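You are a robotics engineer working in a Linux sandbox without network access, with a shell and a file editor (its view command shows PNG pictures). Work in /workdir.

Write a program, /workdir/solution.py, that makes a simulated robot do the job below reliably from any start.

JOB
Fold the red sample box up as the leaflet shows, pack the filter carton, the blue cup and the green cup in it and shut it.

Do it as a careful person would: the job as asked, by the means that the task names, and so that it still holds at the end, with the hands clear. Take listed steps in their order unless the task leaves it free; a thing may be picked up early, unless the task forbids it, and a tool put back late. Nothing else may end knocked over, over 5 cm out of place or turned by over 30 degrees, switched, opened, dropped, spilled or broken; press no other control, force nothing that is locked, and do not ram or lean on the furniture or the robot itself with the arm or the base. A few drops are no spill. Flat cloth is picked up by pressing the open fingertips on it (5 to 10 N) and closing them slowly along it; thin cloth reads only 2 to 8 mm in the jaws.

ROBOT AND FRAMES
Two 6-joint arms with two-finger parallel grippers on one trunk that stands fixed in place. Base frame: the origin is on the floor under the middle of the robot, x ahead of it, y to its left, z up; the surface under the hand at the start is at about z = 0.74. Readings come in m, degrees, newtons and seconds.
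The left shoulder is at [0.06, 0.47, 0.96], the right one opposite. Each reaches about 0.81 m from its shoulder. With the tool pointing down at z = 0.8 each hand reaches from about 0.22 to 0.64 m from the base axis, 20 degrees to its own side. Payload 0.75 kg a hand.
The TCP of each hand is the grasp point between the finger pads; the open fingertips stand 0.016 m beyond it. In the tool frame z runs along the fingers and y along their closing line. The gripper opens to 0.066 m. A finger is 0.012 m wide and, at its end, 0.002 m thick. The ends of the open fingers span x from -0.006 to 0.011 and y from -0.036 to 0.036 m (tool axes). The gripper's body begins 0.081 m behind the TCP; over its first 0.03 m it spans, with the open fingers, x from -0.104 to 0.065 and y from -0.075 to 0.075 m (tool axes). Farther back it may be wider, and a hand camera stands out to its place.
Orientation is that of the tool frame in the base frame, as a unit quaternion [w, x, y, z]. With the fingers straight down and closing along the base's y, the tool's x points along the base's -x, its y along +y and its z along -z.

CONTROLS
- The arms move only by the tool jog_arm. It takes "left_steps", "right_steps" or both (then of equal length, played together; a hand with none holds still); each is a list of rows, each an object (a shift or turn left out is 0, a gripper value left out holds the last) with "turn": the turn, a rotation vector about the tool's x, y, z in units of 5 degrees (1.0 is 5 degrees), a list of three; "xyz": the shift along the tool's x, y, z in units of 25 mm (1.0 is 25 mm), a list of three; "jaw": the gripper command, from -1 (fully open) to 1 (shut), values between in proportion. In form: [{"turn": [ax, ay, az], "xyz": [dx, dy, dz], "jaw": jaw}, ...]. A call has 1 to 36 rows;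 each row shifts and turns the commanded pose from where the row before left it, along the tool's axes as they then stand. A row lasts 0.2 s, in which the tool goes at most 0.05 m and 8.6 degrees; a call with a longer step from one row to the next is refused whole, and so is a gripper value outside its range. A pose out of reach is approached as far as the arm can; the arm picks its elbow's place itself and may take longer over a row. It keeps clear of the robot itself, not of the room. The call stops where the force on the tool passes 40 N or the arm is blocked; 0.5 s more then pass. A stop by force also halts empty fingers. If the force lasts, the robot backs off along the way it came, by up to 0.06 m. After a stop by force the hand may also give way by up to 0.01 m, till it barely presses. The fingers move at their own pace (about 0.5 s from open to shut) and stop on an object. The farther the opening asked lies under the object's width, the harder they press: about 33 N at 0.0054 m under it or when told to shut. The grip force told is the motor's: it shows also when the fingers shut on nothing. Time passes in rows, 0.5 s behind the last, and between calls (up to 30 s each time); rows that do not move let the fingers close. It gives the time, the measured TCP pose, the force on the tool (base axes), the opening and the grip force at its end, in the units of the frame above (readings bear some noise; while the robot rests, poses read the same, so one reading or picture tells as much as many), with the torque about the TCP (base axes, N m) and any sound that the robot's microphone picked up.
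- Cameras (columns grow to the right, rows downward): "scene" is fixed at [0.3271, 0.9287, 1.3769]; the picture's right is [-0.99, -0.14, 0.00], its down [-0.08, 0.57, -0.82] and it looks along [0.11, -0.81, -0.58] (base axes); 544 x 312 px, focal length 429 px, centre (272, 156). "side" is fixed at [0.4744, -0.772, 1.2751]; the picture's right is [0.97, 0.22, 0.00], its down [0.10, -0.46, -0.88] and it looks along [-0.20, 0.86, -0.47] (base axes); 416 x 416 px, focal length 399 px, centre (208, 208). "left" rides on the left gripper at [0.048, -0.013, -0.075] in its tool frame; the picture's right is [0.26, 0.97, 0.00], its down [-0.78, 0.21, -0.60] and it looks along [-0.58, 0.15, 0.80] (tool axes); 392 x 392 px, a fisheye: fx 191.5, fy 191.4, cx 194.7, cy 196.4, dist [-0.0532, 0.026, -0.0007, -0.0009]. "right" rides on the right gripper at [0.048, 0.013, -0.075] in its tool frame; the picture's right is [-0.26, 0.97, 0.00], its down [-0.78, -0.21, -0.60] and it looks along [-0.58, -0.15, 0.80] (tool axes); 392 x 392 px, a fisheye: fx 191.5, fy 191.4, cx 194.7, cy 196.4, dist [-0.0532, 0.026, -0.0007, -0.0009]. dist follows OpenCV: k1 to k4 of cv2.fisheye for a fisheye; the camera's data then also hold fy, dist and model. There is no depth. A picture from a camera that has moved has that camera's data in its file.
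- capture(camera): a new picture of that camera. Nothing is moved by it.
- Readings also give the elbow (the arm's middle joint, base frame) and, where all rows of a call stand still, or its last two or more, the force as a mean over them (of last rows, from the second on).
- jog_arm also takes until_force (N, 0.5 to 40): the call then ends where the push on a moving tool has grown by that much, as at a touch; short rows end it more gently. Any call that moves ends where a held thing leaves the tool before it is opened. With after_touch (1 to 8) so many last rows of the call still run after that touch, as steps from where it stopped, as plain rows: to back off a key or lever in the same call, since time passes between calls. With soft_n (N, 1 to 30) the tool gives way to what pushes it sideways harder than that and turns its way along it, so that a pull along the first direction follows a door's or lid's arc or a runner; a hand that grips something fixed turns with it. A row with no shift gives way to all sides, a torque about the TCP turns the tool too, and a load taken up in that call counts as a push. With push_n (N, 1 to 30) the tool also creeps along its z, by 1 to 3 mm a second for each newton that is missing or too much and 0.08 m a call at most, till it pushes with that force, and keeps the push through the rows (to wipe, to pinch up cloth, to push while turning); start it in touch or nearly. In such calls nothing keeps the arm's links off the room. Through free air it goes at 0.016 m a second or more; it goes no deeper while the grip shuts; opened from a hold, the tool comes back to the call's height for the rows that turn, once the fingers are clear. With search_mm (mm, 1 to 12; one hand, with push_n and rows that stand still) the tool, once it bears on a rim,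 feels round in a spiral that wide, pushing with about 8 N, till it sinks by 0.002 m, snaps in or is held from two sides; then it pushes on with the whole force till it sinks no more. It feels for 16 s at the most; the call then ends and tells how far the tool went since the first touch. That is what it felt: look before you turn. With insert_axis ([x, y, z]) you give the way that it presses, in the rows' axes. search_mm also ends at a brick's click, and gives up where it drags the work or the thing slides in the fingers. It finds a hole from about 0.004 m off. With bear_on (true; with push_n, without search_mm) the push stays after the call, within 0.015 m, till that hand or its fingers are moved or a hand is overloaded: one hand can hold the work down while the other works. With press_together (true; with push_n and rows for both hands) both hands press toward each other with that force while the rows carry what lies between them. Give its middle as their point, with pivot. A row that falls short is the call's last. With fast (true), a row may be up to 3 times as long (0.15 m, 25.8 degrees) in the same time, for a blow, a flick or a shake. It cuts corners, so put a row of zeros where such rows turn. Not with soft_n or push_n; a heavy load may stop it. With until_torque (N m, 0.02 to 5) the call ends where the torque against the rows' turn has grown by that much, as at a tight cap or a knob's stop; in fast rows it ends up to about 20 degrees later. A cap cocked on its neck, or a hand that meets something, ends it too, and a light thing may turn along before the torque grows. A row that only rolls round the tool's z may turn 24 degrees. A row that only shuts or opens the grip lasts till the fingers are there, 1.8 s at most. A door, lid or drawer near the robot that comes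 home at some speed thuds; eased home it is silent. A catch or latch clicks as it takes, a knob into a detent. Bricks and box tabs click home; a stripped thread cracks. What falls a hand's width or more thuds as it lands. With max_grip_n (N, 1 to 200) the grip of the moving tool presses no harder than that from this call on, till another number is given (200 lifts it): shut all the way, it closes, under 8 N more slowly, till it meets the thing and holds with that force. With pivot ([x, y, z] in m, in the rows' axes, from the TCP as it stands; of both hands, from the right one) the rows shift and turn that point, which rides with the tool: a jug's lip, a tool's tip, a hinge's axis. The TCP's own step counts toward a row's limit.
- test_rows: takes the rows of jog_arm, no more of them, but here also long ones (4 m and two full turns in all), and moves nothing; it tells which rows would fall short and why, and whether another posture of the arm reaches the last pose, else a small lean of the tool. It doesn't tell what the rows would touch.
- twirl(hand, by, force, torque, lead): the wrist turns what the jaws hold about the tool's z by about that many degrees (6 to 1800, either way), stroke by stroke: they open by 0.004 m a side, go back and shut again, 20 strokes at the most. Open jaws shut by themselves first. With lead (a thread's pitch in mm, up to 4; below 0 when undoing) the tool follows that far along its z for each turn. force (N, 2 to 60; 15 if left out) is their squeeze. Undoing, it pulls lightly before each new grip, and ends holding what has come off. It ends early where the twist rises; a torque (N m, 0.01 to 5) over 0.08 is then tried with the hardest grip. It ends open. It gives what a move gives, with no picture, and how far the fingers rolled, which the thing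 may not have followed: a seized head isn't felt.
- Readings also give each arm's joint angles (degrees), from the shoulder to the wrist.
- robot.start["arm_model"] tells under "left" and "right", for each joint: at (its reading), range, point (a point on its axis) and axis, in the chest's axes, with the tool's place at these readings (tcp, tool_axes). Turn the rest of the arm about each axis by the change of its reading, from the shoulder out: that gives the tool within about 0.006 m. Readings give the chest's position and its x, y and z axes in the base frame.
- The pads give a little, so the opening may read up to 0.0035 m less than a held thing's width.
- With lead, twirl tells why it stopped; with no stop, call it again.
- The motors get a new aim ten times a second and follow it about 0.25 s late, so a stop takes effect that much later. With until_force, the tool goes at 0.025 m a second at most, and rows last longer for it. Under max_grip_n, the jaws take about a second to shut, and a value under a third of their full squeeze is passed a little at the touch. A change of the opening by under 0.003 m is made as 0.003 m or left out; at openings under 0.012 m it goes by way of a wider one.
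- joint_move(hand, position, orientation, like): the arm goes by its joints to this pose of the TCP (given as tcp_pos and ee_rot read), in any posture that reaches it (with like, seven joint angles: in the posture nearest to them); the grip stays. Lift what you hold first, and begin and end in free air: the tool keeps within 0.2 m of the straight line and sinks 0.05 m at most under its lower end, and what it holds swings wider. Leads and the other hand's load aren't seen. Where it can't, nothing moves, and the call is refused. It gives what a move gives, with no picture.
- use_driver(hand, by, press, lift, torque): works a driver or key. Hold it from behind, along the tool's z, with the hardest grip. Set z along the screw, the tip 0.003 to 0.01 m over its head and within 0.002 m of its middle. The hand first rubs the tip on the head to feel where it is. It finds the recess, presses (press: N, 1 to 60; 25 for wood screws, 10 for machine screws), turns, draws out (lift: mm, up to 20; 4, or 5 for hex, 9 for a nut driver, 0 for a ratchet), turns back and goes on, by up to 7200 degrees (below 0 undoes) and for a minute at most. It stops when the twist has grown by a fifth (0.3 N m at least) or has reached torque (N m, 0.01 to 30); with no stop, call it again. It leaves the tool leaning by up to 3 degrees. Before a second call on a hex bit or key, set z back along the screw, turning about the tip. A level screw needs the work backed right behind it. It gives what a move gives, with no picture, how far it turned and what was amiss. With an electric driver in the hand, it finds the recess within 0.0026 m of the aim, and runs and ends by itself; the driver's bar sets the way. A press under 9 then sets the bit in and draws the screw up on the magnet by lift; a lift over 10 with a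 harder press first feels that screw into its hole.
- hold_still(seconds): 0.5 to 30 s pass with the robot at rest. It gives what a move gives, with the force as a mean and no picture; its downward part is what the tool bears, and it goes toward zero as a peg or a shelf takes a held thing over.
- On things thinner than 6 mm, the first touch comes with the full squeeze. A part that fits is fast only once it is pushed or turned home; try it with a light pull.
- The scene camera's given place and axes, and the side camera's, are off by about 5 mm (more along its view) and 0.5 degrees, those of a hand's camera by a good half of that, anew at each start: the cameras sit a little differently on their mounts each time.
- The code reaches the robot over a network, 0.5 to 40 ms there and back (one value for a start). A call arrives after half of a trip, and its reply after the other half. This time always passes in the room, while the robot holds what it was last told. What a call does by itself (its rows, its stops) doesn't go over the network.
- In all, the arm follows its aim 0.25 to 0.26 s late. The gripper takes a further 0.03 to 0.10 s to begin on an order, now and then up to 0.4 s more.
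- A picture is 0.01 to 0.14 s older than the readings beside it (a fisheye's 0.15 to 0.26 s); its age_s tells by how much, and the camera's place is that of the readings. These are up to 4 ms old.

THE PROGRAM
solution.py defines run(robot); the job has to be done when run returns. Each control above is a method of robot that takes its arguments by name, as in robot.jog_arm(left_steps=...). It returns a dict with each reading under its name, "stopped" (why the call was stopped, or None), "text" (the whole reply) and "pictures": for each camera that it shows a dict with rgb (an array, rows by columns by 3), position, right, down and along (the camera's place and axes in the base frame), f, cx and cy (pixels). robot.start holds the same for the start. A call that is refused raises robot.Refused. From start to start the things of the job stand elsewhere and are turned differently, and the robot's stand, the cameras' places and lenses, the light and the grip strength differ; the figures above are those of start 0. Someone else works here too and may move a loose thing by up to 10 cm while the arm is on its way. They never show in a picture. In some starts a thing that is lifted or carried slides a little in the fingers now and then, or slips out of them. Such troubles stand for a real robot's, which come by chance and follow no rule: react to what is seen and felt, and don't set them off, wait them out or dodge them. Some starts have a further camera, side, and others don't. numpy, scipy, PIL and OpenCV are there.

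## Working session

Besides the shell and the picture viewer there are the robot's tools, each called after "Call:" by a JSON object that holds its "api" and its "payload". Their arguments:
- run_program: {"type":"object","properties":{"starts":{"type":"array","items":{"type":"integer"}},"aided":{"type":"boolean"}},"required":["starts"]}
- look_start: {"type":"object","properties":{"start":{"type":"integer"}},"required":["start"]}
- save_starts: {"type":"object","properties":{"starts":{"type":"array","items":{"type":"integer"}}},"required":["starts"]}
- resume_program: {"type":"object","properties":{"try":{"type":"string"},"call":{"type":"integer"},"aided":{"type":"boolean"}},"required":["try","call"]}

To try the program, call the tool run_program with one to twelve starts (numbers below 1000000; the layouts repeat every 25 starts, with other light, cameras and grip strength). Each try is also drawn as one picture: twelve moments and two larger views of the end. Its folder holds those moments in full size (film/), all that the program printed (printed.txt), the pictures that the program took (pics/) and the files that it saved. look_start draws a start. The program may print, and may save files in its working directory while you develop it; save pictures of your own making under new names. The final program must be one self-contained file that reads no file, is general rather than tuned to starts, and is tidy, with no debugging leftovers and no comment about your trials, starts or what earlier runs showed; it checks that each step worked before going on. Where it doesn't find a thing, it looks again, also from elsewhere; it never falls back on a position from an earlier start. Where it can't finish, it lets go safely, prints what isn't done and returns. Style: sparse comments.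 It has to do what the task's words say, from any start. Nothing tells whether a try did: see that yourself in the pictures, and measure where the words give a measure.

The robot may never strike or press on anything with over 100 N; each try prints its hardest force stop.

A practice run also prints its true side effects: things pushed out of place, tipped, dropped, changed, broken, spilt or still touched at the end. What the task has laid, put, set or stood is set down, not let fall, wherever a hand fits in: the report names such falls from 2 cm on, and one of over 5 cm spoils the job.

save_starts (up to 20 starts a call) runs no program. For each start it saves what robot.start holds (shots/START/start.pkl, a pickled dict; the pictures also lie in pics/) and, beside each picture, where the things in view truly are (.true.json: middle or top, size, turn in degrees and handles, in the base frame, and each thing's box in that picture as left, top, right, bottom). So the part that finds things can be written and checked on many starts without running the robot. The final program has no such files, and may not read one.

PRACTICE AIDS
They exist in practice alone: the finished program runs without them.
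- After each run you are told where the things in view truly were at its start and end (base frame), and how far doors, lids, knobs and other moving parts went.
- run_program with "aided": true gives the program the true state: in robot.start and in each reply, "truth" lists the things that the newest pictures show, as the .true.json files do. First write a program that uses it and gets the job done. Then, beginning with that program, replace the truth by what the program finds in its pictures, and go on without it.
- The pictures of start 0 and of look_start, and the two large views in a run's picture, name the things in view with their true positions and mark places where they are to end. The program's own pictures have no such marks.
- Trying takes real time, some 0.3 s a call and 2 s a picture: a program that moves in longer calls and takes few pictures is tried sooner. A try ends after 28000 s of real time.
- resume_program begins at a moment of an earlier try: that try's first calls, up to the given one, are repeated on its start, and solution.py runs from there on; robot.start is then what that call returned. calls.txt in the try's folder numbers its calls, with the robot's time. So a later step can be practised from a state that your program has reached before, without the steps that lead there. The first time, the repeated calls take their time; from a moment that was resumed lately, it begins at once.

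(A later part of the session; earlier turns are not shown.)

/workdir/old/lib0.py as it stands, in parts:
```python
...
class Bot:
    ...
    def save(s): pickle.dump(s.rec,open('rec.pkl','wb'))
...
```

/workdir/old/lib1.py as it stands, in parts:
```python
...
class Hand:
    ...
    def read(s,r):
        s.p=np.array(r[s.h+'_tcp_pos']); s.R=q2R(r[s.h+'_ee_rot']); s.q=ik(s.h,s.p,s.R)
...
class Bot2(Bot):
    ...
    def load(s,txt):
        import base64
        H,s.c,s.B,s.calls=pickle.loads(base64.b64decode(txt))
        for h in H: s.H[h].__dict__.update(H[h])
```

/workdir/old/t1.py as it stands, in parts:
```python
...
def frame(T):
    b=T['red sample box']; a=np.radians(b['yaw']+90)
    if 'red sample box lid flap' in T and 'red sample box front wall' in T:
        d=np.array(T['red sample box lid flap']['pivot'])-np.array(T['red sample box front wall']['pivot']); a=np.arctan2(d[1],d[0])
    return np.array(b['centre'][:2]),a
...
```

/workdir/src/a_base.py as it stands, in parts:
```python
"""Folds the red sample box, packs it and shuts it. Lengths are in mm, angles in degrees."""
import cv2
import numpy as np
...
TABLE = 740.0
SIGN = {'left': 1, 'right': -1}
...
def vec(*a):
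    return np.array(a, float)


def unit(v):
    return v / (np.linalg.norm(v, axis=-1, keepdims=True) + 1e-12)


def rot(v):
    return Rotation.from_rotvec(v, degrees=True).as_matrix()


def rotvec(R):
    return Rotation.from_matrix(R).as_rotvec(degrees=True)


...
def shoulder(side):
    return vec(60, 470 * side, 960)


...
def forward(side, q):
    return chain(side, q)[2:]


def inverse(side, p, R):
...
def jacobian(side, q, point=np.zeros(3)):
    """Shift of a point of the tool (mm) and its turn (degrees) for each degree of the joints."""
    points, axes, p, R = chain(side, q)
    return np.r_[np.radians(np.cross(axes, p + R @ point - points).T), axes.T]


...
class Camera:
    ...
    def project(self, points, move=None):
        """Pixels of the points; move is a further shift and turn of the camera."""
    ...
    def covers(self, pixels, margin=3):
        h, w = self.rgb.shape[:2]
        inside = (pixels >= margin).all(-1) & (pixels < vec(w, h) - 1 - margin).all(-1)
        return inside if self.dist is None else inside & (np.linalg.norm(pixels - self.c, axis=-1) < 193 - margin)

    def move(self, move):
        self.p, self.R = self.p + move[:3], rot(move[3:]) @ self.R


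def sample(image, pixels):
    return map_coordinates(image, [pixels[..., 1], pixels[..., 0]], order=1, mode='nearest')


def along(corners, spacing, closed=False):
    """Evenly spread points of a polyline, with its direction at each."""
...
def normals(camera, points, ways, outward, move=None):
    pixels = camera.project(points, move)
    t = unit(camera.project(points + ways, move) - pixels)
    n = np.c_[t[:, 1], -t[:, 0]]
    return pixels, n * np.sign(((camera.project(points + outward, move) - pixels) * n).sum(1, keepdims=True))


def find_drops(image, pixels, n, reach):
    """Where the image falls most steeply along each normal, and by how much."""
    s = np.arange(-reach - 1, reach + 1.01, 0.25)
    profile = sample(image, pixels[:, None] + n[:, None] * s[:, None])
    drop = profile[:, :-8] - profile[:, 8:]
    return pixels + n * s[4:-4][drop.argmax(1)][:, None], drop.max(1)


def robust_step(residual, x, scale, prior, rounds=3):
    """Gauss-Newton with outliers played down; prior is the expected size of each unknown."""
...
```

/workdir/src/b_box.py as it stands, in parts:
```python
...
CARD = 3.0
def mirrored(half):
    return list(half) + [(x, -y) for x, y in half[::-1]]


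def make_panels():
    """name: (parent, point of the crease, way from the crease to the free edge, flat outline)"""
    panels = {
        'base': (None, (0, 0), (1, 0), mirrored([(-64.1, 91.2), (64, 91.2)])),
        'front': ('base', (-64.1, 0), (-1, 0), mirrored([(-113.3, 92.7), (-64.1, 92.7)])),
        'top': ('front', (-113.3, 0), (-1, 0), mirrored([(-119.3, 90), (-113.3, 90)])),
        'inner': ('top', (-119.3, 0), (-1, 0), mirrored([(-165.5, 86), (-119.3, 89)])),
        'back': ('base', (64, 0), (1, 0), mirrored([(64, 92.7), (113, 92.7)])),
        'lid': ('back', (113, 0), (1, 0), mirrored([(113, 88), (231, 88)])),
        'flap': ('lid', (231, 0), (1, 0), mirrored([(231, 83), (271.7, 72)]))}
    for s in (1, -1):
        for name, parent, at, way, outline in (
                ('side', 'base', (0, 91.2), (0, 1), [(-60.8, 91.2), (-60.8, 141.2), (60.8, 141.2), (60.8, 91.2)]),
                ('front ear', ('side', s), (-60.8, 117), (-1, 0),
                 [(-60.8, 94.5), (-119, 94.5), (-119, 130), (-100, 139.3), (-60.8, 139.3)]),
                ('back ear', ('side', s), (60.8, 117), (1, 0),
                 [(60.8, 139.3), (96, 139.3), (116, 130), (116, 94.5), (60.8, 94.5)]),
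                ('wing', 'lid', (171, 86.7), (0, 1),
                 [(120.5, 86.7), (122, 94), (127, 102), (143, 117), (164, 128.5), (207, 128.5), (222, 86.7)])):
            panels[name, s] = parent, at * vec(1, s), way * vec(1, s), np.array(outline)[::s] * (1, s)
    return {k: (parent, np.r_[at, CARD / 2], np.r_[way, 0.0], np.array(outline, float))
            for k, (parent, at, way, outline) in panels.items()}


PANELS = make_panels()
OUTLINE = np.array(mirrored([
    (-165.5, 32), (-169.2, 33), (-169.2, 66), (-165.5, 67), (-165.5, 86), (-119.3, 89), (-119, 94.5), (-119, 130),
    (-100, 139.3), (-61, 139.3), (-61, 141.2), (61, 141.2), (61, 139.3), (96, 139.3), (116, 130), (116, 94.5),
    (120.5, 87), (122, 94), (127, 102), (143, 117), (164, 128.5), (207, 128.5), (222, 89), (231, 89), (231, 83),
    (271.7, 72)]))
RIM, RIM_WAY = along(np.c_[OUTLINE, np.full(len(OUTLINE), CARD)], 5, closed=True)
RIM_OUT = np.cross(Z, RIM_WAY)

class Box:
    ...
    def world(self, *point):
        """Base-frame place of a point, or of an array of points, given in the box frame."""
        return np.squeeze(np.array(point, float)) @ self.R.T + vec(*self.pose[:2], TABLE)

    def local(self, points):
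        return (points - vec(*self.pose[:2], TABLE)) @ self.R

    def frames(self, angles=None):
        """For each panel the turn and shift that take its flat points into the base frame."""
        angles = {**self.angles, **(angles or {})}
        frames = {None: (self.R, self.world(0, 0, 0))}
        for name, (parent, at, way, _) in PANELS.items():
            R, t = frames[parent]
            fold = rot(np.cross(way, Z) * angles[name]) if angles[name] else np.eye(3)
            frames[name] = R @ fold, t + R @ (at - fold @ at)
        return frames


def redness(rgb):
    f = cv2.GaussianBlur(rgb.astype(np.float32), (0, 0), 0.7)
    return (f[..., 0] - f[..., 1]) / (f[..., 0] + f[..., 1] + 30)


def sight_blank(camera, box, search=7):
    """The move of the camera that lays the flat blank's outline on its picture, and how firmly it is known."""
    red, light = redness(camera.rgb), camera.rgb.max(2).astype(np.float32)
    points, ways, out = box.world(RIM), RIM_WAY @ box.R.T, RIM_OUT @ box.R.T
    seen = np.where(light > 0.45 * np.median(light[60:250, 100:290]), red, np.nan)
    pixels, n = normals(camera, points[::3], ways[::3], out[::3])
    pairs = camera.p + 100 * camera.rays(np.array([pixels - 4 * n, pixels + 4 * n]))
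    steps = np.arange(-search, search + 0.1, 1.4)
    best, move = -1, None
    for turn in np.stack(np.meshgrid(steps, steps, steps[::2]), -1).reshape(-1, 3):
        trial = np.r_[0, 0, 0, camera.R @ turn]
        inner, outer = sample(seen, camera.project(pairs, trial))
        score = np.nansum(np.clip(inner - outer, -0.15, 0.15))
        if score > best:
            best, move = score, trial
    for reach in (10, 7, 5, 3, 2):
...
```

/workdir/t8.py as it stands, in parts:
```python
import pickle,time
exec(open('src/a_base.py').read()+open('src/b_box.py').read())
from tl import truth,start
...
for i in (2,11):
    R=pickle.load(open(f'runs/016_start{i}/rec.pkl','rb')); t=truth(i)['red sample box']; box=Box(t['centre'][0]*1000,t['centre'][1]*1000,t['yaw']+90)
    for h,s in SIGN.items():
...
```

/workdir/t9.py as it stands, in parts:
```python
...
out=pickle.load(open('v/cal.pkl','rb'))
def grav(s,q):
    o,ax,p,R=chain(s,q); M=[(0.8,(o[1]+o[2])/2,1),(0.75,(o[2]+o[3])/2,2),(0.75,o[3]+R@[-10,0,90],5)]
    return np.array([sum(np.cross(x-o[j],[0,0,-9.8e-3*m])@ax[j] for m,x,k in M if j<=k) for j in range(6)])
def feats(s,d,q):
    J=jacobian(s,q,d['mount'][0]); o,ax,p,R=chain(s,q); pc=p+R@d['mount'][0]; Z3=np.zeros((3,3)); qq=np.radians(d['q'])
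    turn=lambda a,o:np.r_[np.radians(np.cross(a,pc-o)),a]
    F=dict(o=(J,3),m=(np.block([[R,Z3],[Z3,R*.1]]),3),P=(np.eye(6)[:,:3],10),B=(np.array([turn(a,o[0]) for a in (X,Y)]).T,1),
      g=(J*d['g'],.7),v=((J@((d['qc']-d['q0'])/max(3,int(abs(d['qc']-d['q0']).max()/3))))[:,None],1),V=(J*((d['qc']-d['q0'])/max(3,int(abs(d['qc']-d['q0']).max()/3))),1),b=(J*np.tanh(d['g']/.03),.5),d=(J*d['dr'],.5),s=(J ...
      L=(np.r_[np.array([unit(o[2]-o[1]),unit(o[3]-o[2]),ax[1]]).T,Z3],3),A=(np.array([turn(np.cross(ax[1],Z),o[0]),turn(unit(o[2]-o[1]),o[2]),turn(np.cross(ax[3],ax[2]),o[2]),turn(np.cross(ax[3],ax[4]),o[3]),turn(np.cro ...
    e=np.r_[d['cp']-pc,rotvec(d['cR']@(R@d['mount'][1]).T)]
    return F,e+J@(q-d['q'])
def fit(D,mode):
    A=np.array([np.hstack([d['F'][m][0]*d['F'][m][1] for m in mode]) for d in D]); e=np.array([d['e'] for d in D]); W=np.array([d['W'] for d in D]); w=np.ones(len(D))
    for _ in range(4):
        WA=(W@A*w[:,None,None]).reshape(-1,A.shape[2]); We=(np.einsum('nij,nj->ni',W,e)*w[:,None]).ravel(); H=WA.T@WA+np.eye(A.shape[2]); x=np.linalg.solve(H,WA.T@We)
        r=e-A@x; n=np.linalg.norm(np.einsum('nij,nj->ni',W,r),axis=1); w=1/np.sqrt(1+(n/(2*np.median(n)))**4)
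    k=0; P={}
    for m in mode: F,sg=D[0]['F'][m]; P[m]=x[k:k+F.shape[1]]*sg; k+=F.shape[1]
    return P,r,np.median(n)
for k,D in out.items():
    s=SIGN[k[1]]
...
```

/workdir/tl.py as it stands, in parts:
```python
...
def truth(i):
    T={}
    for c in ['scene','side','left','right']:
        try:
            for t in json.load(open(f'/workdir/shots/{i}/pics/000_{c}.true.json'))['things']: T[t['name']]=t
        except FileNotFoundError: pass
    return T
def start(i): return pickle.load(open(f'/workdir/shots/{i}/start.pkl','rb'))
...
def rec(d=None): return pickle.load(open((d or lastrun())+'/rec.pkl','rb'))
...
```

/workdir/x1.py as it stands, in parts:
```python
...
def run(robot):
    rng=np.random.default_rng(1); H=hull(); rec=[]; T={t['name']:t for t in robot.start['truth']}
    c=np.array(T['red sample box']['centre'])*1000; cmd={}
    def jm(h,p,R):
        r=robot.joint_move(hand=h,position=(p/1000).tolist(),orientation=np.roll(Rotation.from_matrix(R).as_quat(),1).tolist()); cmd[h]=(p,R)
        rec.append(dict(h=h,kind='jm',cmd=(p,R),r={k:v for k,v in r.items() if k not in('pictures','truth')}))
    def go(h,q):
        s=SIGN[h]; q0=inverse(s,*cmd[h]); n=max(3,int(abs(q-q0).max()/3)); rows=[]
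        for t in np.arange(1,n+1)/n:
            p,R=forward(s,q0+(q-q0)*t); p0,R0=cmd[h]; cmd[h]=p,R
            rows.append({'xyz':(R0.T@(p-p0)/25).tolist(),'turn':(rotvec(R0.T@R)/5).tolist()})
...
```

```bash
cd /workdir; sed -i 's/015_start/016_start/' t8.py; python3 t8.py | grep -v '^[0-9]'; python3 t9.py "" V d s c g b L B A gB gBL gBLA gBLAbs | cut -c1-330
```

```text
(2, 'left') after joint_move [-0.2   0.86  0.1   0.09  0.01 -0.31]
 band [0.04 0.78 0.48 0.21 0.21 0.15] mid [-0.08  0.94  0.62  0.05 -0.02 -0.17] res [0.15 0.25 0.3  0.25 0.26 0.31]
(2, 'right') after joint_move [-0.23  1.08  0.01 -0.12  0.24 -0.  ]
 band [0.14 0.74 0.41 0.23 0.27 0.23] mid [-0.04  1.07  0.34 -0.14  0.15  0.01] res [0.11 0.19 0.27 0.33 0.22 0.32]
(11, 'left') after joint_move [-0.12  1.09 -0.03  0.11  0.28 -0.23]
 band [0.12 0.73 0.31 0.23 0.15 0.12] mid [-0.06  1.11  0.24  0.05  0.14 -0.11] res [0.11 0.24 0.17 0.26 0.17 0.27]
(11, 'right') after joint_move [ 0.18  1.43 -0.26  0.07  0.36  0.37]
 band [0.09 0.75 0.38 0.11 0.2  0.1 ] mid [ 0.    0.99  0.69  0.   -0.28 -0.03] res [0.1  0.23 0.24 0.24 0.21 0.3 ]
(2, 'left')       3.3 [1.84 1.04 1.45 0.21 0.18 0.17]
(2, 'left') V     3.2 [1.81 1.06 1.46 0.18 0.2  0.19]
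(2, 'left') d     3.3 [2.06 0.95 1.48 0.21 0.19 0.22]
(2, 'left') s     3.1 [1.53 1.14 1.57 0.2  0.17 0.23]
(2, 'left') c     3.1 [1.49 1.12 1.41 0.2  0.19 0.23]
(2, 'left') g     3.3 [1.99 1.17 1.47 0.19 0.19 0.17]
(2, 'left') b     3.3 [1.85 1.07 1.41 0.19 0.21 0.18]
(2, 'left') L     3.0 [1.43 0.88 1.48 0.21 0.19 0.19]
(2, 'left') B     2.4 [1.32 0.73 1.12 0.22 0.18 0.16]
(2, 'left') A     2.9 [1.44 0.72 1.37 0.18 0.16 0.17]
(2, 'left') gB    2.3 [1.37 0.66 1.02 0.21 0.17 0.16]
(2, 'left') gBL   2.2 [0.98 0.82 0.99 0.22 0.17 0.15]
(2, 'left') gBLA  2.3 [1.05 0.64 0.98 0.24 0.14 0.2 ]
(2, 'left') gBLAbs 2.2 [1.17 0.83 0.84 0.21 0.14 0.16] g [ 0.    0.05 -0.11 -0.12 -0.09 -0.09] B [-0.3   0.67] L [-3.12 -3.23  1.13] A [-0.4   0.16  0.43 -0.23  0.13] b [ 0.   -0.01 -0.04 -0.03  0.16 -0.04] s [-0.11  0.18  0.42  0.07  0.34  0.06]
(2, 'right')       3.0 [1.89 0.91 0.99 0.22 0.16 0.17]
(2, 'right') V     3.0 [1.55 0.61 0.99 0.26 0.18 0.12]
(2, 'right') d     3.0 [1.89 0.6  1.04 0.25 0.19 0.15]
(2, 'right') s     2.6 [1.28 0.8  0.94 0.25 0.18 0.21]
(2, 'right') c     2.5 [1.3  0.78 0.98 0.24 0.16 0.19]
(2, 'right') g     3.1 [2.07 0.85 0.99 0.24 0.18 0.16]
(2, 'right') b     3.1 [1.92 0.8  0.95 0.23 0.17 0.16]
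(2, 'right') L     2.4 [1.26 0.83 0.78 0.25 0.16 0.15]
(2, 'right') B     2.9 [1.82 0.86 0.79 0.26 0.19 0.14]
(2, 'right') A     3.0 [1.65 1.14 0.95 0.24 0.15 0.17]
(2, 'right') gB    2.9 [1.77 0.85 0.76 0.24 0.18 0.13]
(2, 'right') gBL   2.1 [1.17 0.99 0.6  0.28 0.14 0.15]
(2, 'right') gBLA  2.0 [1.09 0.72 0.66 0.22 0.13 0.15]
(2, 'right') gBLAbs 1.9 [1.01 0.7  0.72 0.23 0.12 0.15] g [ 0.   -0.19  0.21 -0.49 -0.13 -0.02] B [0.1  0.35] L [-4.77 -4.85  0.49] A [ 0.41 -0.14 -0.62  0.28 -0.05] b [ 0.    0.03 -0.06 -0.02 -0.05 -0.14] s [-0.09  1.19  0.48  0.16 -0.02  0.05]
(11, 'left')       2.6 [1.22 0.98 1.39 0.34 0.1  0.12]
(11, 'left') V     2.6 [1.23 0.98 1.31 0.33 0.09 0.12]
(11, 'left') d     2.6 [1.24 0.96 1.33 0.33 0.09 0.12]
(11, 'left') s     2.4 [1.11 1.05 1.26 0.25 0.09 0.14]
(11, 'left') c     2.5 [1.09 1.1  1.13 0.27 0.1  0.12]
(11, 'left') g     2.6 [1.22 0.97 1.39 0.32 0.1  0.11]
(11, 'left') b     2.6 [1.18 0.98 1.39 0.31 0.11 0.09]
(11, 'left') L     2.6 [1.07 1.21 1.36 0.31 0.11 0.11]
(11, 'left') B     2.5 [1.09 1.26 1.19 0.3  0.11 0.1 ]
(11, 'left') A     2.5 [1.15 1.39 1.26 0.35 0.1  0.1 ]
(11, 'left') gB    2.5 [1.08 1.25 1.22 0.3  0.11 0.1 ]
(11, 'left') gBL   2.4 [1.08 1.27 1.19 0.3  0.11 0.1 ]
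(11, 'left') gBLA  2.2 [1.07 1.25 1.08 0.3  0.12 0.08]
(11, 'left') gBLAbs 2.3 [1.02 1.22 1.09 0.28 0.11 0.08] g [ 0.    0.01 -0.02 -0.03  0.36 -0.04] B [-0.02  0.37] L [-2.87 -2.33 -0.44] A [-0.34 -0.02  0.45 -0.21  0.18] b [ 0.    0.   -0.04 -0.05 -0.04  0.09] s [-0.14  0.3   0.52 -0.04  0.39  0.01]
(11, 'right')       2.9 [1.72 0.96 0.97 0.24 0.13 0.15]
(11, 'right') V     2.7 [1.56 0.74 0.88 0.23 0.15 0.17]
(11, 'right') d     2.8 [1.56 0.66 0.92 0.24 0.15 0.16]
(11, 'right') s     2.6 [1.48 0.97 1.08 0.23 0.14 0.1 ]
(11, 'right') c     2.7 [1.46 1.05 1.1  0.23 0.15 0.12]
(11, 'right') g     2.8 [1.46 0.92 0.98 0.23 0.16 0.13]
(11, 'right') b     2.8 [1.65 1.   1.   0.24 0.16 0.13]
(11, 'right') L     2.4 [1.21 1.   0.97 0.24 0.17 0.13]
(11, 'right') B     2.7 [1.76 0.82 1.06 0.21 0.11 0.13]
(11, 'right') A     2.6 [1.54 1.   0.98 0.19 0.11 0.14]
(11, 'right') gB    2.6 [1.58 0.99 0.99 0.17 0.14 0.08]
(11, 'right') gBL   2.2 [1.14 0.86 0.98 0.21 0.1  0.09]
(11, 'right') gBLA  2.0 [1.02 1.08 0.96 0.19 0.09 0.09]
(11, 'right') gBLAbs 1.9 [1.02 1.   0.96 0.19 0.1  0.11] g [ 0.   -0.16  0.29 -0.25 -0.18 -0.01] B [-0.56  0.7 ] L [-5.54 -2.47 -0.76] A [ 0.47 -0.25 -0.27  0.08  0.07] b [ 0.   -0.02 -0.04 -0.06 -0.07  0.04] s [-0.05  1.17  0.44  0.02  0.11 -0.06]
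```

```bash
cd /workdir; cat > t10.py <<'E'
import pickle,time,sys
exec(open('t9.py').read().split("for k,D in out.items():")[0])
from tl import truth
def q2R(q): return Rotation.from_quat(np.roll(q,-1)).as_matrix()
seg=np.r_[0,np.cumsum(np.abs(np.diff(RIM_WAY,axis=0)).sum(1)+ (np.linalg.norm(np.diff(RIM,axis=0),axis=1)>7)>1e-6)]; NS=seg.max()+1
V=[]
for i in (2,11):
    R=pickle.load(open(f'runs/016_start{i}/rec.pkl','rb')); t=truth(i)['red sample box']; box=Box(t['centre'][0]*1000,t['centre'][1]*1000,t['yaw']+90)
    for h,s in SIGN.items():
        D=out[i,h]; rr=[r for r in R if r.get('h')==h]
        for a,d in zip(D,D[1:]): d['dr']=np.clip((d['q']-a['q'])/1,-1,1)
        for d,r in zip(D,rr): d['pic']=r.get('pic')
        D=[d for d in D if 'cp' in d]
        for d in D: d['g']=grav(s,d['q']); C=np.linalg.inv(d['H'])+np.diag(vec(.5,.5,.5,.15,.15,.15)**2); d['W']=np.linalg.cholesky(np.linalg.inv(C)).T; d['F'],d['e']=feats(s,d,d['q'])
        P,_,_=fit(D,'omP')
        for d in D:
            d['F'],d['e']=feats(s,d,d['q']+P['o']); c=Camera(d['pic']); c.move(d['move'])
            pts,ways,o=box.world(RIM),RIM_WAY@box.R.T,RIM_OUT@box.R.T; u,n=normals(c,pts,ways,o); red=redness(c.rgb); e,dr=find_drops(red,u,n,3)
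            light=c.rgb.max(2).astype(np.float32); ok=(dr>.07)&c.covers(e)&(sample(light,e+3*n)>.5*np.median(light[60:250,100:290]))
            f=lambda m:((c.project(pts,m)-e)*n).sum(1)[ok]; r0=f(np.zeros(6)); J=np.array([(f(m*.01)-r0)/.01 for m in np.eye(6)]).T
            js=((c.project(pts+o)-u)*n).sum(1)[ok]; S=np.zeros((ok.sum(),NS+3)); S[np.arange(ok.sum()),seg[ok]]=js
            facing=((unit(c.p-pts)*o).sum(1)>0)[ok]; jz=((c.project(pts+Z)-u)*n).sum(1)[ok]; S[:,-3]=jz*facing; S[:,-2]=jz*~facing; S[:,-1]=1
            m=(u-c.c)[ok]; K=np.c_[(m*n[ok]).sum(1)*.01,n[ok]*2,(m*n[ok]).sum(1)*(m**2).sum(1)/191**2*.01]
            V.append(dict(k=(i,h),d=d,r=r0,J=J,S=S,K=K))
keys=list(out)
for mode in sys.argv[1:]:
    ms='omP'+mode.replace('K','').replace('S',''); na=sum(V[0]['d']['F'][m][0].shape[1] for m in ms)+4; N=4*na+NS+3; x=np.zeros(N); ws=[np.ones(len(v['r'])) for v in V]
    for it in range(5):
        H=np.eye(N); g=np.zeros(N); res=[]
        for j,v in enumerate(V):
            A=np.zeros((len(v['r']),N)); k=keys.index(v['k'])*na; d=v['d']
            A[:,k:k+na-4]=v['J']@np.hstack([d['F'][m][0]*d['F'][m][1] for m in ms]); A[:,k+na-4:k+na]=v['K']*('K' in mode); A[:,4*na:]=v['S']*('S' in mode)
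            b=v['r']-v['J']@d['e']; r=b+A@x; w=ws[j]/.6**2
            if it: ws[j]=1/(1+(r/.7)**2); res.append(r)
            H+=A.T@(A*w[:,None]); g+=A.T@(w*b)
            if it==4: v['m']=np.linalg.lstsq(v['J']*np.sqrt(ws[j])[:,None],r*np.sqrt(ws[j]),rcond=None)[0]; v['own']=np.median(abs(r-v['J']@v['m']))
        x=-np.linalg.solve(H,g)
    print(mode,'px',np.median(abs(np.concatenate(res))).round(3),'own',np.median([v['own'] for v in V]).round(3),'pose',np.median(abs(np.array([v['m'] for v in V])),0)*1.48)
for j,k in enumerate(keys):
    a=x[j*na:(j+1)*na]; o=[]; c=0
    for m in ms: F,sg=V[0]['d']['F'][m]; o+=[m,(a[c:c+F.shape[1]]*sg).round(1 if m in 'omPL' else 2)]; c+=F.shape[1]
    print(k,*o,'K',a[-4:])
print(x[-3:]); print([(RIM[seg==j].mean(0)[:2].round().astype(int).tolist(),round(x[4*na+j],1)) for j in range(NS)])
E
python3 t10.py - K S SK SKg SKB SKL SKgb SKgd SKgBL SKg 2>&1 | sed 's/np.float64//g' | tail -20 || true; sed -i "s/mode.replace('K','')/mode.replace('-','').replace('K','')/" t10.py; python3 t10.py - K S SK SKg SKB SKL SKgb SKgd SKgBL SKg 2>&1 | sed 's/np.float64//g'
```

```text
Traceback (most recent call last):
  File "/workdir/t10.py", line 27, in <module>
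    ms='omP'+mode.replace('K','').replace('S',''); na=sum(V[0]['d']['F'][m][0].shape[1] for m in ms)+4; N=4*na+NS+3; x=np.zeros(N); ws=[np.ones(len(v['r'])) for v in V]
                                                      ~~~^^^^^^^^^^^^^^^^^^^^^^^^^^^^^^^^^^^^^^^^^^^
  File "/workdir/t10.py", line 27, in <genexpr>
    ms='omP'+mode.replace('K','').replace('S',''); na=sum(V[0]['d']['F'][m][0].shape[1] for m in ms)+4; N=4*na+NS+3; x=np.zeros(N); ws=[np.ones(len(v['r'])) for v in V]
                                                          ~~~~~~~~~~~~~~^^^
KeyError: '-'
- px 0.325 own 0.251 pose [1.01 0.81 0.84 0.2  0.14 0.1 ]
K px 0.32 own 0.249 pose [0.96 0.87 0.77 0.22 0.13 0.09]
S px 0.215 own 0.172 pose [0.66 0.44 0.4  0.11 0.1  0.07]
SK px 0.211 own 0.172 pose [0.57 0.48 0.39 0.11 0.08 0.07]
SKg px 0.208 own 0.174 pose [0.52 0.45 0.38 0.11 0.08 0.06]
SKB px 0.196 own 0.173 pose [0.35 0.35 0.32 0.09 0.05 0.06]
SKL px 0.203 own 0.174 pose [0.47 0.44 0.39 0.11 0.06 0.06]
SKgb px 0.207 own 0.173 pose [0.51 0.43 0.38 0.1  0.08 0.06]
SKgd px 0.206 own 0.174 pose [0.51 0.46 0.4  0.11 0.08 0.06]
SKgBL px 0.193 own 0.172 pose [0.35 0.35 0.34 0.08 0.04 0.06]
SKg px 0.208 own 0.174 pose [0.52 0.45 0.38 0.11 0.08 0.06]
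(2, 'left') o [ 0.3 -0.5 -0.1 -0.9 -0.2  2.6] m [0.4 0.4 0.8 2.5 1.5 0.2] P [-3.7 -0.8  0.5] g [-0.    0.03 -0.04  0.09  0.17 -0.25] K [ 0.34  0.11  0.14 -0.08]
(2, 'right') o [-1.2 -0.4  0.4  3.8 -0.1 -3.8] m [ 0.4  1.2 -0.4 -0.4 -3.9 -0.3] P [ 0.6 -3.1  0.6] g [-0.    0.03 -0.06 -0.24 -0.06  0.55] K [ 0.03  0.41  0.05 -0.18]
(11, 'left') o [ 0.2  0.3 -0.1 -2.   0.   0.4] m [-0.5  4.1 -2.6 -1.  -2.6 -0.2] P [5.1 3.7 3.3] g [-0.   -0.02  0.04  0.05 -0.08  0.38] K [-0.1   0.08  0.2  -0.08]
(11, 'right') o [ 0.4  0.7 -0.4 -2.3  2.8  5. ] m [-2.5  1.  -1.6 -3.1 -7.9  0.2] P [5.4 2.2 1.3] g [-0.   -0.04 -0.02 -0.   -0.07 -0.38] K [ 0.24  0.41  0.19 -0.18]
[-0.78  0.75 -0.39]
[([-167, 32], (-0.7)), ([-169, 50], (0.3)), ([-167, 66], (0.6)), ([-166, 76], (1.3)), ([-142, 88], (0.1)), ([-119, 92], (-3.1)), ([-119, 112], (2.1)), ([-110, 135], (-0.1)), ([-2, 140], (-0.3)), ([106, 135], (0.1)), ([116, 112], (1.9)), ([118, 91], (-3.8)), ([121, 90], (1.0)), ([124, 98], (1.0)), ([135, 110], (1.0)), ([153, 123], (-0.1)), ([186, 128], (0.0)), ([214, 109], (2.5)), ([226, 89], (-0.6)), ([231, 86], (0.8)), ([251, 78], (-0.4)), ([272, 0], (1.4)), ([251, -78], (-0.1)), ([231, -86], (0.6)), ([226, -89], (-0.3)), ([214, -109], (2.5)), ([186, -128], (0.1)), ([154, -123], (-0.1)), ([135, -110], (1.2)), ([124, -98], (1.1)), ([121, -90], (1.1)), ([118, -91], (-3.7)), ([116, -112], (1.8)), ([106, -135], (0.3)), ([-2, -140], (-0.2)), ([-110, -135], (-0.1)), ([-119, -112], (1.9)), ([-119, -92], (-3.4)), ([-142, -88], (0.1)), ([-166, -76], (0.6)), ([-167, -66], (0.2)), ([-169, -50], (-0.2)), ([-167, -32], (-0.9)), ([-166, 0], (0.9))]
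```

```bash
cd /workdir; cat >> t10.py <<'E'
S=3; gx,gy=np.meshgrid(np.arange(-180,285,1/S),np.arange(150,-10,-1/S)); acc=0; W=0
for v in V:
    d=v['d']; j=keys.index(v['k']); a=x[j*na:(j+1)*na]; mv=np.hstack([d['F'][m][0]*d['F'][m][1] for m in ms])@a[:-4]-d['e']
    c=Camera(d['pic']); c.move(d['move']); c.move(mv-v['m']*0); c.c=c.c+2*a[-3:-1]; c.f=c.f*(1+.01*a[-4]); t=truth(v['k'][0])['red sample box']; box=Box(t['centre'][0]*1000,t['centre'][1]*1000,t['yaw']+90)
    if c.p[2]>TABLE+200: continue
    for s in (1,-1):
        Xw=box.world(np.stack([gx,gy*s,gx*0+3],-1)); u=c.project(Xw).astype(np.float32); im=cv2.remap(c.rgb,u[...,0],u[...,1],cv2.INTER_CUBIC).astype(np.float32)
        m=cv2.erode(c.rgb.max(2),np.ones((9,9)))>75; w=cv2.remap(m.astype(np.float32),u[...,0],u[...,1],cv2.INTER_NEAREST)*(150/np.linalg.norm(Xw-c.p,axis=2))**12
        acc=acc+im*w[...,None]; W=W+w
im=((acc/(W[...,None]+1e-12)-30)*1.5).clip(0,255).astype(np.uint8); np.save('v/ortho.npy',im)
for p in OUTLINE: cv2.circle(im,(int((p[0]+180)*S),int((150-p[1])*S)),1,(0,255,255),-1)
cv2.imwrite('v/a.png',im[:,:,::-1])
E
python3 t10.py SKB 2>&1 | sed 's/np.float64//g' | cut -c1-900
```

```text
SKB px 0.196 own 0.173 pose [0.35 0.35 0.32 0.09 0.05 0.06]
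(2, 'left') o [ 0.3  0.1 -0.5 -0.8 -0.1  2.6] m [0.4 0.1 0.6 1.5 0.3 0.2] P [-2.5  1.4 -0.1] B [-0.36  0.22] K [ 0.13  0.1   0.22 -0.05]
(2, 'right') o [-1.2  0.4 -0.   3.8 -0.1 -3.8] m [ 0.8  1.1 -0.8 -0.1 -4.1 -0.2] P [-0.2 -3.9  1.9] B [ 0.27 -0.3 ] K [ 0.27  0.3   0.11 -0.18]
(11, 'left') o [ 0.2 -0.3  0.3 -1.9  0.   0.5] m [-0.5  4.2 -2.5 -1.2 -2.5 -0.2] P [6.  3.4 2.5] B [0.08 0.22] K [-0.09  0.12  0.18 -0.11]
(11, 'right') o [ 0.4 -0.1  0.  -2.4  2.8  5. ] m [-2.5  1.  -1.5 -2.5 -8.2 -0.2] P [6.8 3.1 0.6] B [-0.02  0.24] K [ 0.3   0.36  0.26 -0.2 ]
[-0.84  0.84 -0.35]
[([-167, 32], (-0.9)), ([-169, 50], (0.1)), ([-167, 66], (0.6)), ([-166, 76], (1.0)), ([-142, 88], (0.3)), ([-119, 92], (-3.3)), ([-119, 112], (1.7)), ([-110, 135], (-0.1)), ([-2, 140], (-0.2)), ([106, 135], (0.2)), ([116, 112], (2.0)), ([118, 91], (-3.8)), ([121, 90], (0.9)), ([124, 98], (0.9)), ([135, 110], (0.9)), ([153, 123], (-0.1)), ([186, 128], (-0.1)), ([214, 109], (2.2)), ([226, 89], (-0.6)), ([231, 86], (0.4)), ([251, 78], (-0.6)), ([272, 0], (0.9)), ([251, -78], (-0.3)), ([231, -86], (0.4)), ([226, -89], (-0.5)), ([214, -109], (2.3)), ([186, -128], (-0.0)), ([154, -123], (-0.2)), ([135, -110], (1.0)), ([124, -98], (0.9)), ([121, -90], (0.9)), ([118, -91], (-3.8)), ([116, -112], (1.8)), ([106, -135], (0.3)), ([-2, -140], (-0.2)), ([-110, -135], (-0.1)), ([-119, -112], (1.9)), ([-119, -92], (-3.5)), ([-142, -88], (0.1)), ([-166, -76], (0.7)), ([-167, -66], (0.2)), ([-169, -50], 
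```

View /workdir/v/a.png

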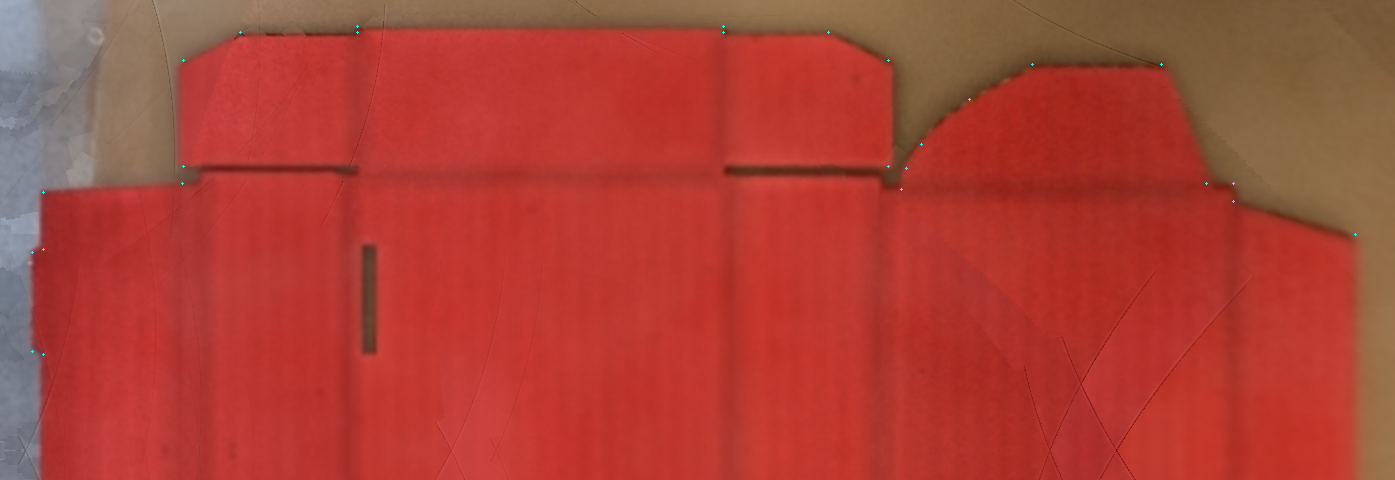

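```bash
cd /workdir
python3 - <<'E'
s=open('src/b_box.py').read()
a=s.index("OUTLINE = "); b=s.index("RIM, RIM_WAY")
s=s[:a]+'''OUTLINE = np.array(mirrored([
    (-166.2, 32.5), (-169.3, 33.5), (-169.3, 66), (-166.2, 67.3), (-166.2, 86.5), (-120.7, 89.2), (-120.7, 129),
    (-100, 139.3), (-61, 139.3), (-61, 140.9), (61, 140.9), (61, 139.3), (97.5, 139.3), (117.8, 129), (117.8, 94.5),
    (119.5, 87), (121.2, 94), (126.2, 102.5), (142.3, 117.6), (164, 128.5), (209.4, 128.5), (224.2, 88.4),
    (231.4, 88.4), (231.4, 82.6), (272.5, 71.4)]))
'''+s[b:]
s=s.replace("RIM_OUT = np.cross(Z, RIM_WAY)","RIM, RIM_WAY = (a[(abs(abs(RIM[:, 0]) - 119) > 3) | (abs(RIM[:, 1]) > 97)] for a in (RIM, RIM_WAY))\nRIM_OUT = np.cross(Z, RIM_WAY)")
s=s.replace("(-165.5, 86), (-119.3, 89)","(-166.2, 86.5), (-119.3, 89.2)").replace("(231, 83), (271.7, 72)","(231, 82.6), (272.5, 71.4)")
s=s.replace("(-119, 94.5), (-119, 130), (-100","(-120.7, 94.5), (-120.7, 129), (-100").replace("(96, 139.3), (116, 130), (116, 94.5), (60.8","(97.5, 139.3), (117.8, 129), (117.8, 94.5), (60.8")
s=s.replace("[(120.5, 86.7), (122, 94), (127, 102), (143, 117), (164, 128.5), (207, 128.5), (222, 86.7)]","[(119.5, 86.7), (121.2, 94), (126.2, 102.5), (142.3, 117.6), (164, 128.5), (209.4, 128.5), (224.7, 86.7)]").replace("141.2","141")
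s=s.replace('''        return frames

''','''        return frames

    def point(self, name, reach, slide=0.0, above=0.0, angles=None):
        """A point of a panel: reach from its crease, slide along it, above its inner face."""
        _, at, way, _ = PANELS[name]
        R, t = self.frames(angles)[name]
        return R @ (at + way * reach + abs(np.cross(way, Z)) * slide + Z * above) + t

    def distance(self, points, angles=None, skip=()):
        frames, nearest = self.frames(angles), np.inf
        for name, (_, _, _, outline) in PANELS.items():
            if name not in skip:
                R, t = frames[name]
                nearest = np.minimum(nearest, block_distance((points - t) @ R, np.r_[outline.min(0), 0],
                                                             np.r_[outline.max(0), CARD]))
        return nearest


def block_distance(points, low, high):
    d = np.maximum(low - points, points - high)
    return np.linalg.norm(np.maximum(d, 0), axis=-1) + np.minimum(d.max(-1), 0)

''')
open('src/b_box.py','w').write(s)
E
cat > src/c_arm.py <<'E'


# ---------------------------------------------------------------- the arms

OPEN = 66.0
DEAD_BAND = vec(0.12, 0.8, 0.43, 0.2, 0.22, 0.15)
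SAG = vec(0, 1.0, 0.5, 0, 0, 0)
GIVE = vec(0.7, 0.2, 0.2, 0.3, 0.05, 0.3)  # degrees for each N m
FINGER_EDGES = (([(-1.2, 33.3, 11.7), (-15.9, 37, -30.3)], (-1, -1, 0)),
                ([(1.9, 33, 14.7), (6.9, 33, 14.7)], (0, -1, 1)),
                ([(9.6, 37, 11.7), (15, 46.3, -13.3)], (1, 0, 0.5)))


def tip(finger=0, gap=OPEN):
    """The end of the finger on the tool's +y or -y side, or (0) the middle between them."""
    return vec(4.5, finger * (gap / 2 + 1), 15)


def hull(gap):
    """Points on the outside of the gripper, in the tool frame."""
    points = []
    for s in (1, -1):
        rings = [[(x0, s * (gap / 2 + y0), z), (x1, s * (gap / 2 + y0), z), (x1, s * (gap / 2 + y1), z),
                  (x0, s * (gap / 2 + y1), z)]
                 for z, x0, x1, y0, y1 in ((15, 0, 10, 0, 2), (-28, -17, 22, 4, 23), (-68, -27, 30, 7, 28))]
        for edge in zip(*rings):
            points += [edge[0], *along(edge, 8)[0]]
    for low, high in (((-22, -78, -95), (22, 78, -70)), ((40, -28, -95), (65, 28, -70)),
                      ((-120, -21, -135), (-55, 21, -90)), ((-35, -35, -230), (35, 35, -95))):
        axes = [np.linspace(a, b, 2 + (b - a) // 30) for a, b in zip(low, high)]
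        points += list(np.stack(np.meshgrid(*axes), -1).reshape(-1, 3))
    return np.array(points)


class Way:
    """A pose to pass: the tool's point `at` lies at p. push is a force to exert there, gap the jaws' opening."""

    def __init__(self, p, R, at=(0, 0, 0), push=(0, 0, 0), gap=None):
        self.at, self.R, self.push, self.gap = vec(*at), R, vec(*push), gap
        self.tcp = p - R @ self.at

    def shifted(self, shift):
        return Way(self.tcp + self.R @ self.at + shift, self.R, self.at, gap=self.gap)


class Arm:
    def __init__(self, name, reply):
        self.name, self.side = name, SIGN[name]
        self.offsets = np.zeros(18)  # of the joints, the shoulder's place and turn, the camera's place and turn
        self.gap, self.middle = OPEN, SAG.copy()
        self.read(reply)
        p, R = forward(self.side, self.q)
        camera = Camera(reply['pictures'][name])
        self.mount = vec(48.1, -12.8 * self.side, -74.9), R.T @ camera.R
        self.restart()

    def read(self, reply):
        turn = Rotation.from_quat(np.roll(reply[self.name + '_ee_rot'], -1)).as_matrix()
        self.q = inverse(self.side, np.array(reply[self.name + '_tcp_pos']) * 1000, turn)
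        self.force = np.array(reply[self.name + '_force'])
        self.width = reply[self.name + '_gripper_width'] * 1000

    def restart(self):
        self.sent, self.aim = self.q, self.q
        self.heading, self.run, self.push = np.zeros(6), np.zeros(6), np.zeros(3)

    def pose(self, q=None, offsets=None):
        """Where the TCP truly is at these joint readings."""
        o = self.offsets if offsets is None else offsets
        p, R = forward(self.side, (self.q if q is None else q) + o[:6])
        lean, pivot = rot(o[9:12]), shoulder(self.side)
        return lean @ (p - pivot) + pivot + o[6:9], lean @ R

    def joints(self, p, R):
        o = self.offsets
        lean, pivot = rot(o[9:12]), shoulder(self.side)
        return inverse(self.side, (p - pivot - o[6:9]) @ lean + pivot, lean.T @ R) - o[:6]

    def camera_pose(self, q=None, offsets=None):
        o = self.offsets if offsets is None else offsets
        p, R = self.pose(q, o)
        return p + R @ (self.mount[0] + o[12:15]), R @ rot(o[15:]) @ self.mount[1]

    def where(self, at):
        p, R = self.pose()
        return p + R @ at

    def body(self, q=None, gap=None):
        p, R = self.pose(self.aim if q is None else q)
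        return p + hull(self.gap if gap is None else gap) @ R.T

    def row(self, q, push=np.zeros(3), at=np.zeros(3)):
        """The next row toward joint readings q, led by what friction, sag and the push will take off it."""
        step, self.aim, self.push = q - self.aim, q, push
        self.heading = np.clip(self.heading + step / 0.08, -1, 1)
        self.run = np.where(self.run * step >= 0, self.run + step, step)
        torque = np.degrees(jacobian(self.side, q, at)[:3].T @ push) / 1000
        p0, R0 = forward(self.side, self.sent)
        self.sent = q + DEAD_BAND * self.heading - self.middle + GIVE * torque
        p, R = forward(self.side, self.sent)
        return {'xyz': (R0.T @ (p - p0) / 25).tolist(), 'turn': (rotvec(R0.T @ R) / 5).tolist(),
                'jaw': float(1 - 2 * self.gap / OPEN)}

    def learn(self):
        """After a move through free air: where the joints come to rest beside their aim."""
        rest = np.clip(self.q - self.sent + DEAD_BAND * self.heading, SAG - 1, SAG + 1)
        self.middle += 0.6 * (rest - self.middle) * (abs(self.run) > 0.5)

    def fit_fingers(self, cameras):
        """The camera's shift on its mount, from where the open fingers stand in its pictures."""
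        light = np.percentile([c.rgb.max(2) for c in cameras], 75, axis=0).astype(np.float32)
        dark = -np.log(cv2.GaussianBlur(light, (0, 0), 0.7) + 10)
        camera = copy.copy(cameras[0])
        camera.p, camera.R = self.mount
        points, ways, out = [], [], []
        for flip in (vec(1, 1, 1), vec(1, -1, 1)):
            for (a, b), side in FINGER_EDGES:
                points += list(np.linspace(a, b, 8) * flip)
                ways += [unit(np.subtract(b, a)) * flip] * 8
                out += [side * flip] * 8
        points, ways, out = np.array(points), np.array(ways), np.array(out)
        shifts = np.stack(np.meshgrid(*[np.arange(-9, 9.1, 1.5)] * 3), -1).reshape(-1, 1, 3)
        pixels, n = camera.project(points - shifts), normals(camera, points, ways, out)[1]
        contrast = np.clip(sample(dark, pixels - 2 * n) - sample(dark, pixels + 2 * n), 0, 0.5)
        move = np.r_[shifts[contrast.sum(1).argmax(), 0], 0, 0, 0]
        for reach in (4, 3, 2):
            pixels, n = normals(camera, points, ways, out, move)
            edge, drop = find_drops(dark, pixels, n, reach)
            move, firmness = robust_step(lambda m: ((camera.project(points, m) - edge) * n).sum(1)[drop > 0.15],
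                                         move, reach / 4, vec(3, 3, 3, 0.3, 0.3, 0.3))
        return move, firmness


def weights(firmness, slack):
    """Turns an error into standard deviations, given how firmly it was measured and the model's own slack."""
    return np.linalg.cholesky(np.linalg.inv(np.linalg.inv(firmness + 1e-6 * np.eye(6)) + np.diag(slack ** 2))).T


OFFSET_SIZES = vec(1, 1, 1, 3, 3, 3, 4, 4, 4, 0.3, 0.3, 0.01, 3, 3, 3, 0.4, 0.4, 0.4)


def calibrate(arms, views, fingers, poses):
    """Fits the arms' offsets and the blank's poses to views (arm, readings, pose's number, camera in the box frame)."""
    def residual(x):
        offsets, blanks = dict(zip(arms, x[:36].reshape(2, 18))), x[36:].reshape(-1, 3)
        out = [x[:36] / np.tile(OFFSET_SIZES, 2), (blanks - poses).ravel() / 50]
        out += [W @ (offsets[arm][12:] - move) for arm, (move, W) in fingers.items()]
        for arm, q, number, p, R, W in views:
            box, (cp, cR) = Box(*blanks[number]), arm.camera_pose(q, offsets[arm])
            out.append(W @ np.r_[cp - box.world(p), rotvec(cR @ (box.R @ R).T)])
        return np.concatenate(out)
    fit = least_squares(residual, np.r_[arms[0].offsets, arms[1].offsets, np.ravel(poses)], loss='soft_l1',
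                        f_scale=2, max_nfev=8)
    for arm, offsets in zip(arms, fit.x[:36].reshape(2, 18)):
        arm.offsets = offsets
    return fit.x[36:].reshape(-1, 3), np.linalg.norm(fit.fun[-6 * len(views):].reshape(-1, 6), axis=1)
E
sed -i 's/^import cv2$/import copy\n\nimport cv2/' src/a_base.py
cat > t11.py <<'E'
import pickle,time,glob
for f in sorted(glob.glob('src/[abc]_*.py')): exec(open(f).read())
from tl import truth,start
np.set_printoptions(suppress=True,precision=1,linewidth=200)
for i in (2,11):
    R=pickle.load(open(f'runs/016_start{i}/rec.pkl','rb')); t=truth(i)['red sample box']; box=Box(t['centre'][0]*1000,t['centre'][1]*1000,t['yaw']+90)
    arms=[Arm(h,start(i)) for h in SIGN]; V={}; F={}
    for a in arms:
        V[a]=[]; C=[]
        for r in R:
            if r.get('h')==a.name and 'pic' in r:
                a.read(r['r']); c=Camera(r['pic']); f=sight_blank(c,box); C.append(c)
                if f: c.move(f[0]); V[a].append((a,a.q,0,box.local(c.p),box.R.T@c.R,weights(f[1],vec(.4,.4,.4,.08,.08,.08))))
        m,H=a.fit_fingers(C[:8]); F[a]=(m,weights(H,vec(.4,.4,.4,.1,.1,.1))); print(m)
    ref=None
    for sl in (slice(None),slice(0,4),slice(0,6),slice(0,10),slice(10,16),slice(20,26),slice(30,36)):
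        for a in arms: a.offsets=np.zeros(18)
        t0=time.time(); p,r=calibrate(arms,sum([V[a][sl] for a in arms],[]),F,[box.pose]); B=Box(*p[0])
        P=np.array([[B.local(a.pose(v[1])[0]) for v in V[a][:36]] for a in arms])
        if ref is None: ref=P; print([a.offsets for a in arms])
        print(i,sl,p[0],'chi',np.median(r).round(1),r.max().round(1),'err',np.sqrt(((P-ref)**2).mean(1)).ravel(),round(time.time()-t0,1))
E
python3 t11.py
```

```text
[ 1.2 -0.1  0.4  0.2  0.2 -0.1]
[ 1.2  0.4 -0.8 -0.1  0.   0.2]
[array([ 0.1, -0.2,  0.1, -0.6, -0.3,  1.4,  0. ,  0.2, -0.1, -0.3,  0.3, -0. ,  0.4,  0.2,  0.1,  0.3,  0.2,  1. ]), array([-1.1, -0.4,  0.6,  2.3, -0.2, -1.6, -0. , -0.4,  0. ,  0.9,  0.6, -0.1,  0.4, -0.1, -0.1, -0.1, -0.3, -1.3])]
2 slice(None, None, None) [388.  -22.8   4.9] chi 4.0 15.3 err [0. 0. 0. 0. 0. 0.] 1.9
2 slice(0, 4, None) [388.  -22.9   4.8] chi 6.6 21.3 err [0.2 0.2 2.5 0.9 1.1 0.7] 0.2
2 slice(0, 6, None) [387.9 -22.9   5.2] chi 7.0 22.2 err [0.5 0.5 0.2 2.4 1.7 1.1] 0.2
2 slice(0, 10, None) [388.  -22.9   5.2] chi 7.1 25.7 err [1.  0.6 0.5 2.5 0.9 1. ] 0.3
2 slice(10, 16, None) [388.  -22.8   5.2] chi 12.3 30.4 err [0.6 1.3 1.9 1.5 1.6 2.6] 0.2
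2 slice(20, 26, None) [387.9 -22.8   4.9] chi 6.4 12.3 err [0.4 0.6 0.5 2.  1.1 1.5] 0.2
2 slice(30, 36, None) [388.  -23.    5.3] chi 15.7 30.3 err [0.7 1.5 4.9 2.1 2.5 1.8] 0.2
[ 0.3  4.2 -2.8 -0.1  0.2  0.1]
[-2.3  0.5 -1.  -0.3 -0.1  0.1]
[array([ 0.8, -0.3,  0.2, -1.2,  0.3,  0.1,  0. ,  0.1,  0.1, -0.6,  0.3, -0. ,  0.1,  0.4, -0.2, -0.2, -0.1, -0.2]), array([-0.6,  0.3, -0.1, -0.7,  1.4,  1.4,  0.1,  0.2,  0.1, -0.3, -0.2,  0.3, -0.4,  0. , -0.1,  0. , -0.1,  1.2])]
11 slice(None, None, None) [349.8 -18.3  -3.2] chi 11.6 36.2 err [0. 0. 0. 0. 0. 0.] 1.5
11 slice(0, 4, None) [349.9 -18.8  -3.3] chi 7.0 9.0 err [0.8 5.4 2.  5.4 3.2 1.8] 0.2
11 slice(0, 6, None) [349.8 -18.8  -3.4] chi 4.8 24.8 err [0.7 3.7 1.3 6.7 2.7 1.8] 0.3
11 slice(0, 10, None) [349.9 -18.5  -3.5] chi 14.3 42.8 err [0.8 2.6 5.6 6.  0.9 2.1] 0.4
11 slice(10, 16, None) [350.  -18.1  -3.5] chi 20.6 34.6 err [1.1 2.2 6.6 1.9 1.2 0.9] 0.3
11 slice(20, 26, None) [349.9 -18.2  -2.7] chi 13.3 20.7 err [2.2 1.7 1.5 1.3 2.4 1.9] 0.3
11 slice(30, 36, None) [350.  -18.1  -3.4] chi 15.9 28.3 err [1.1 0.6 4.2 1.3 1.8 0.7] 0.2
```

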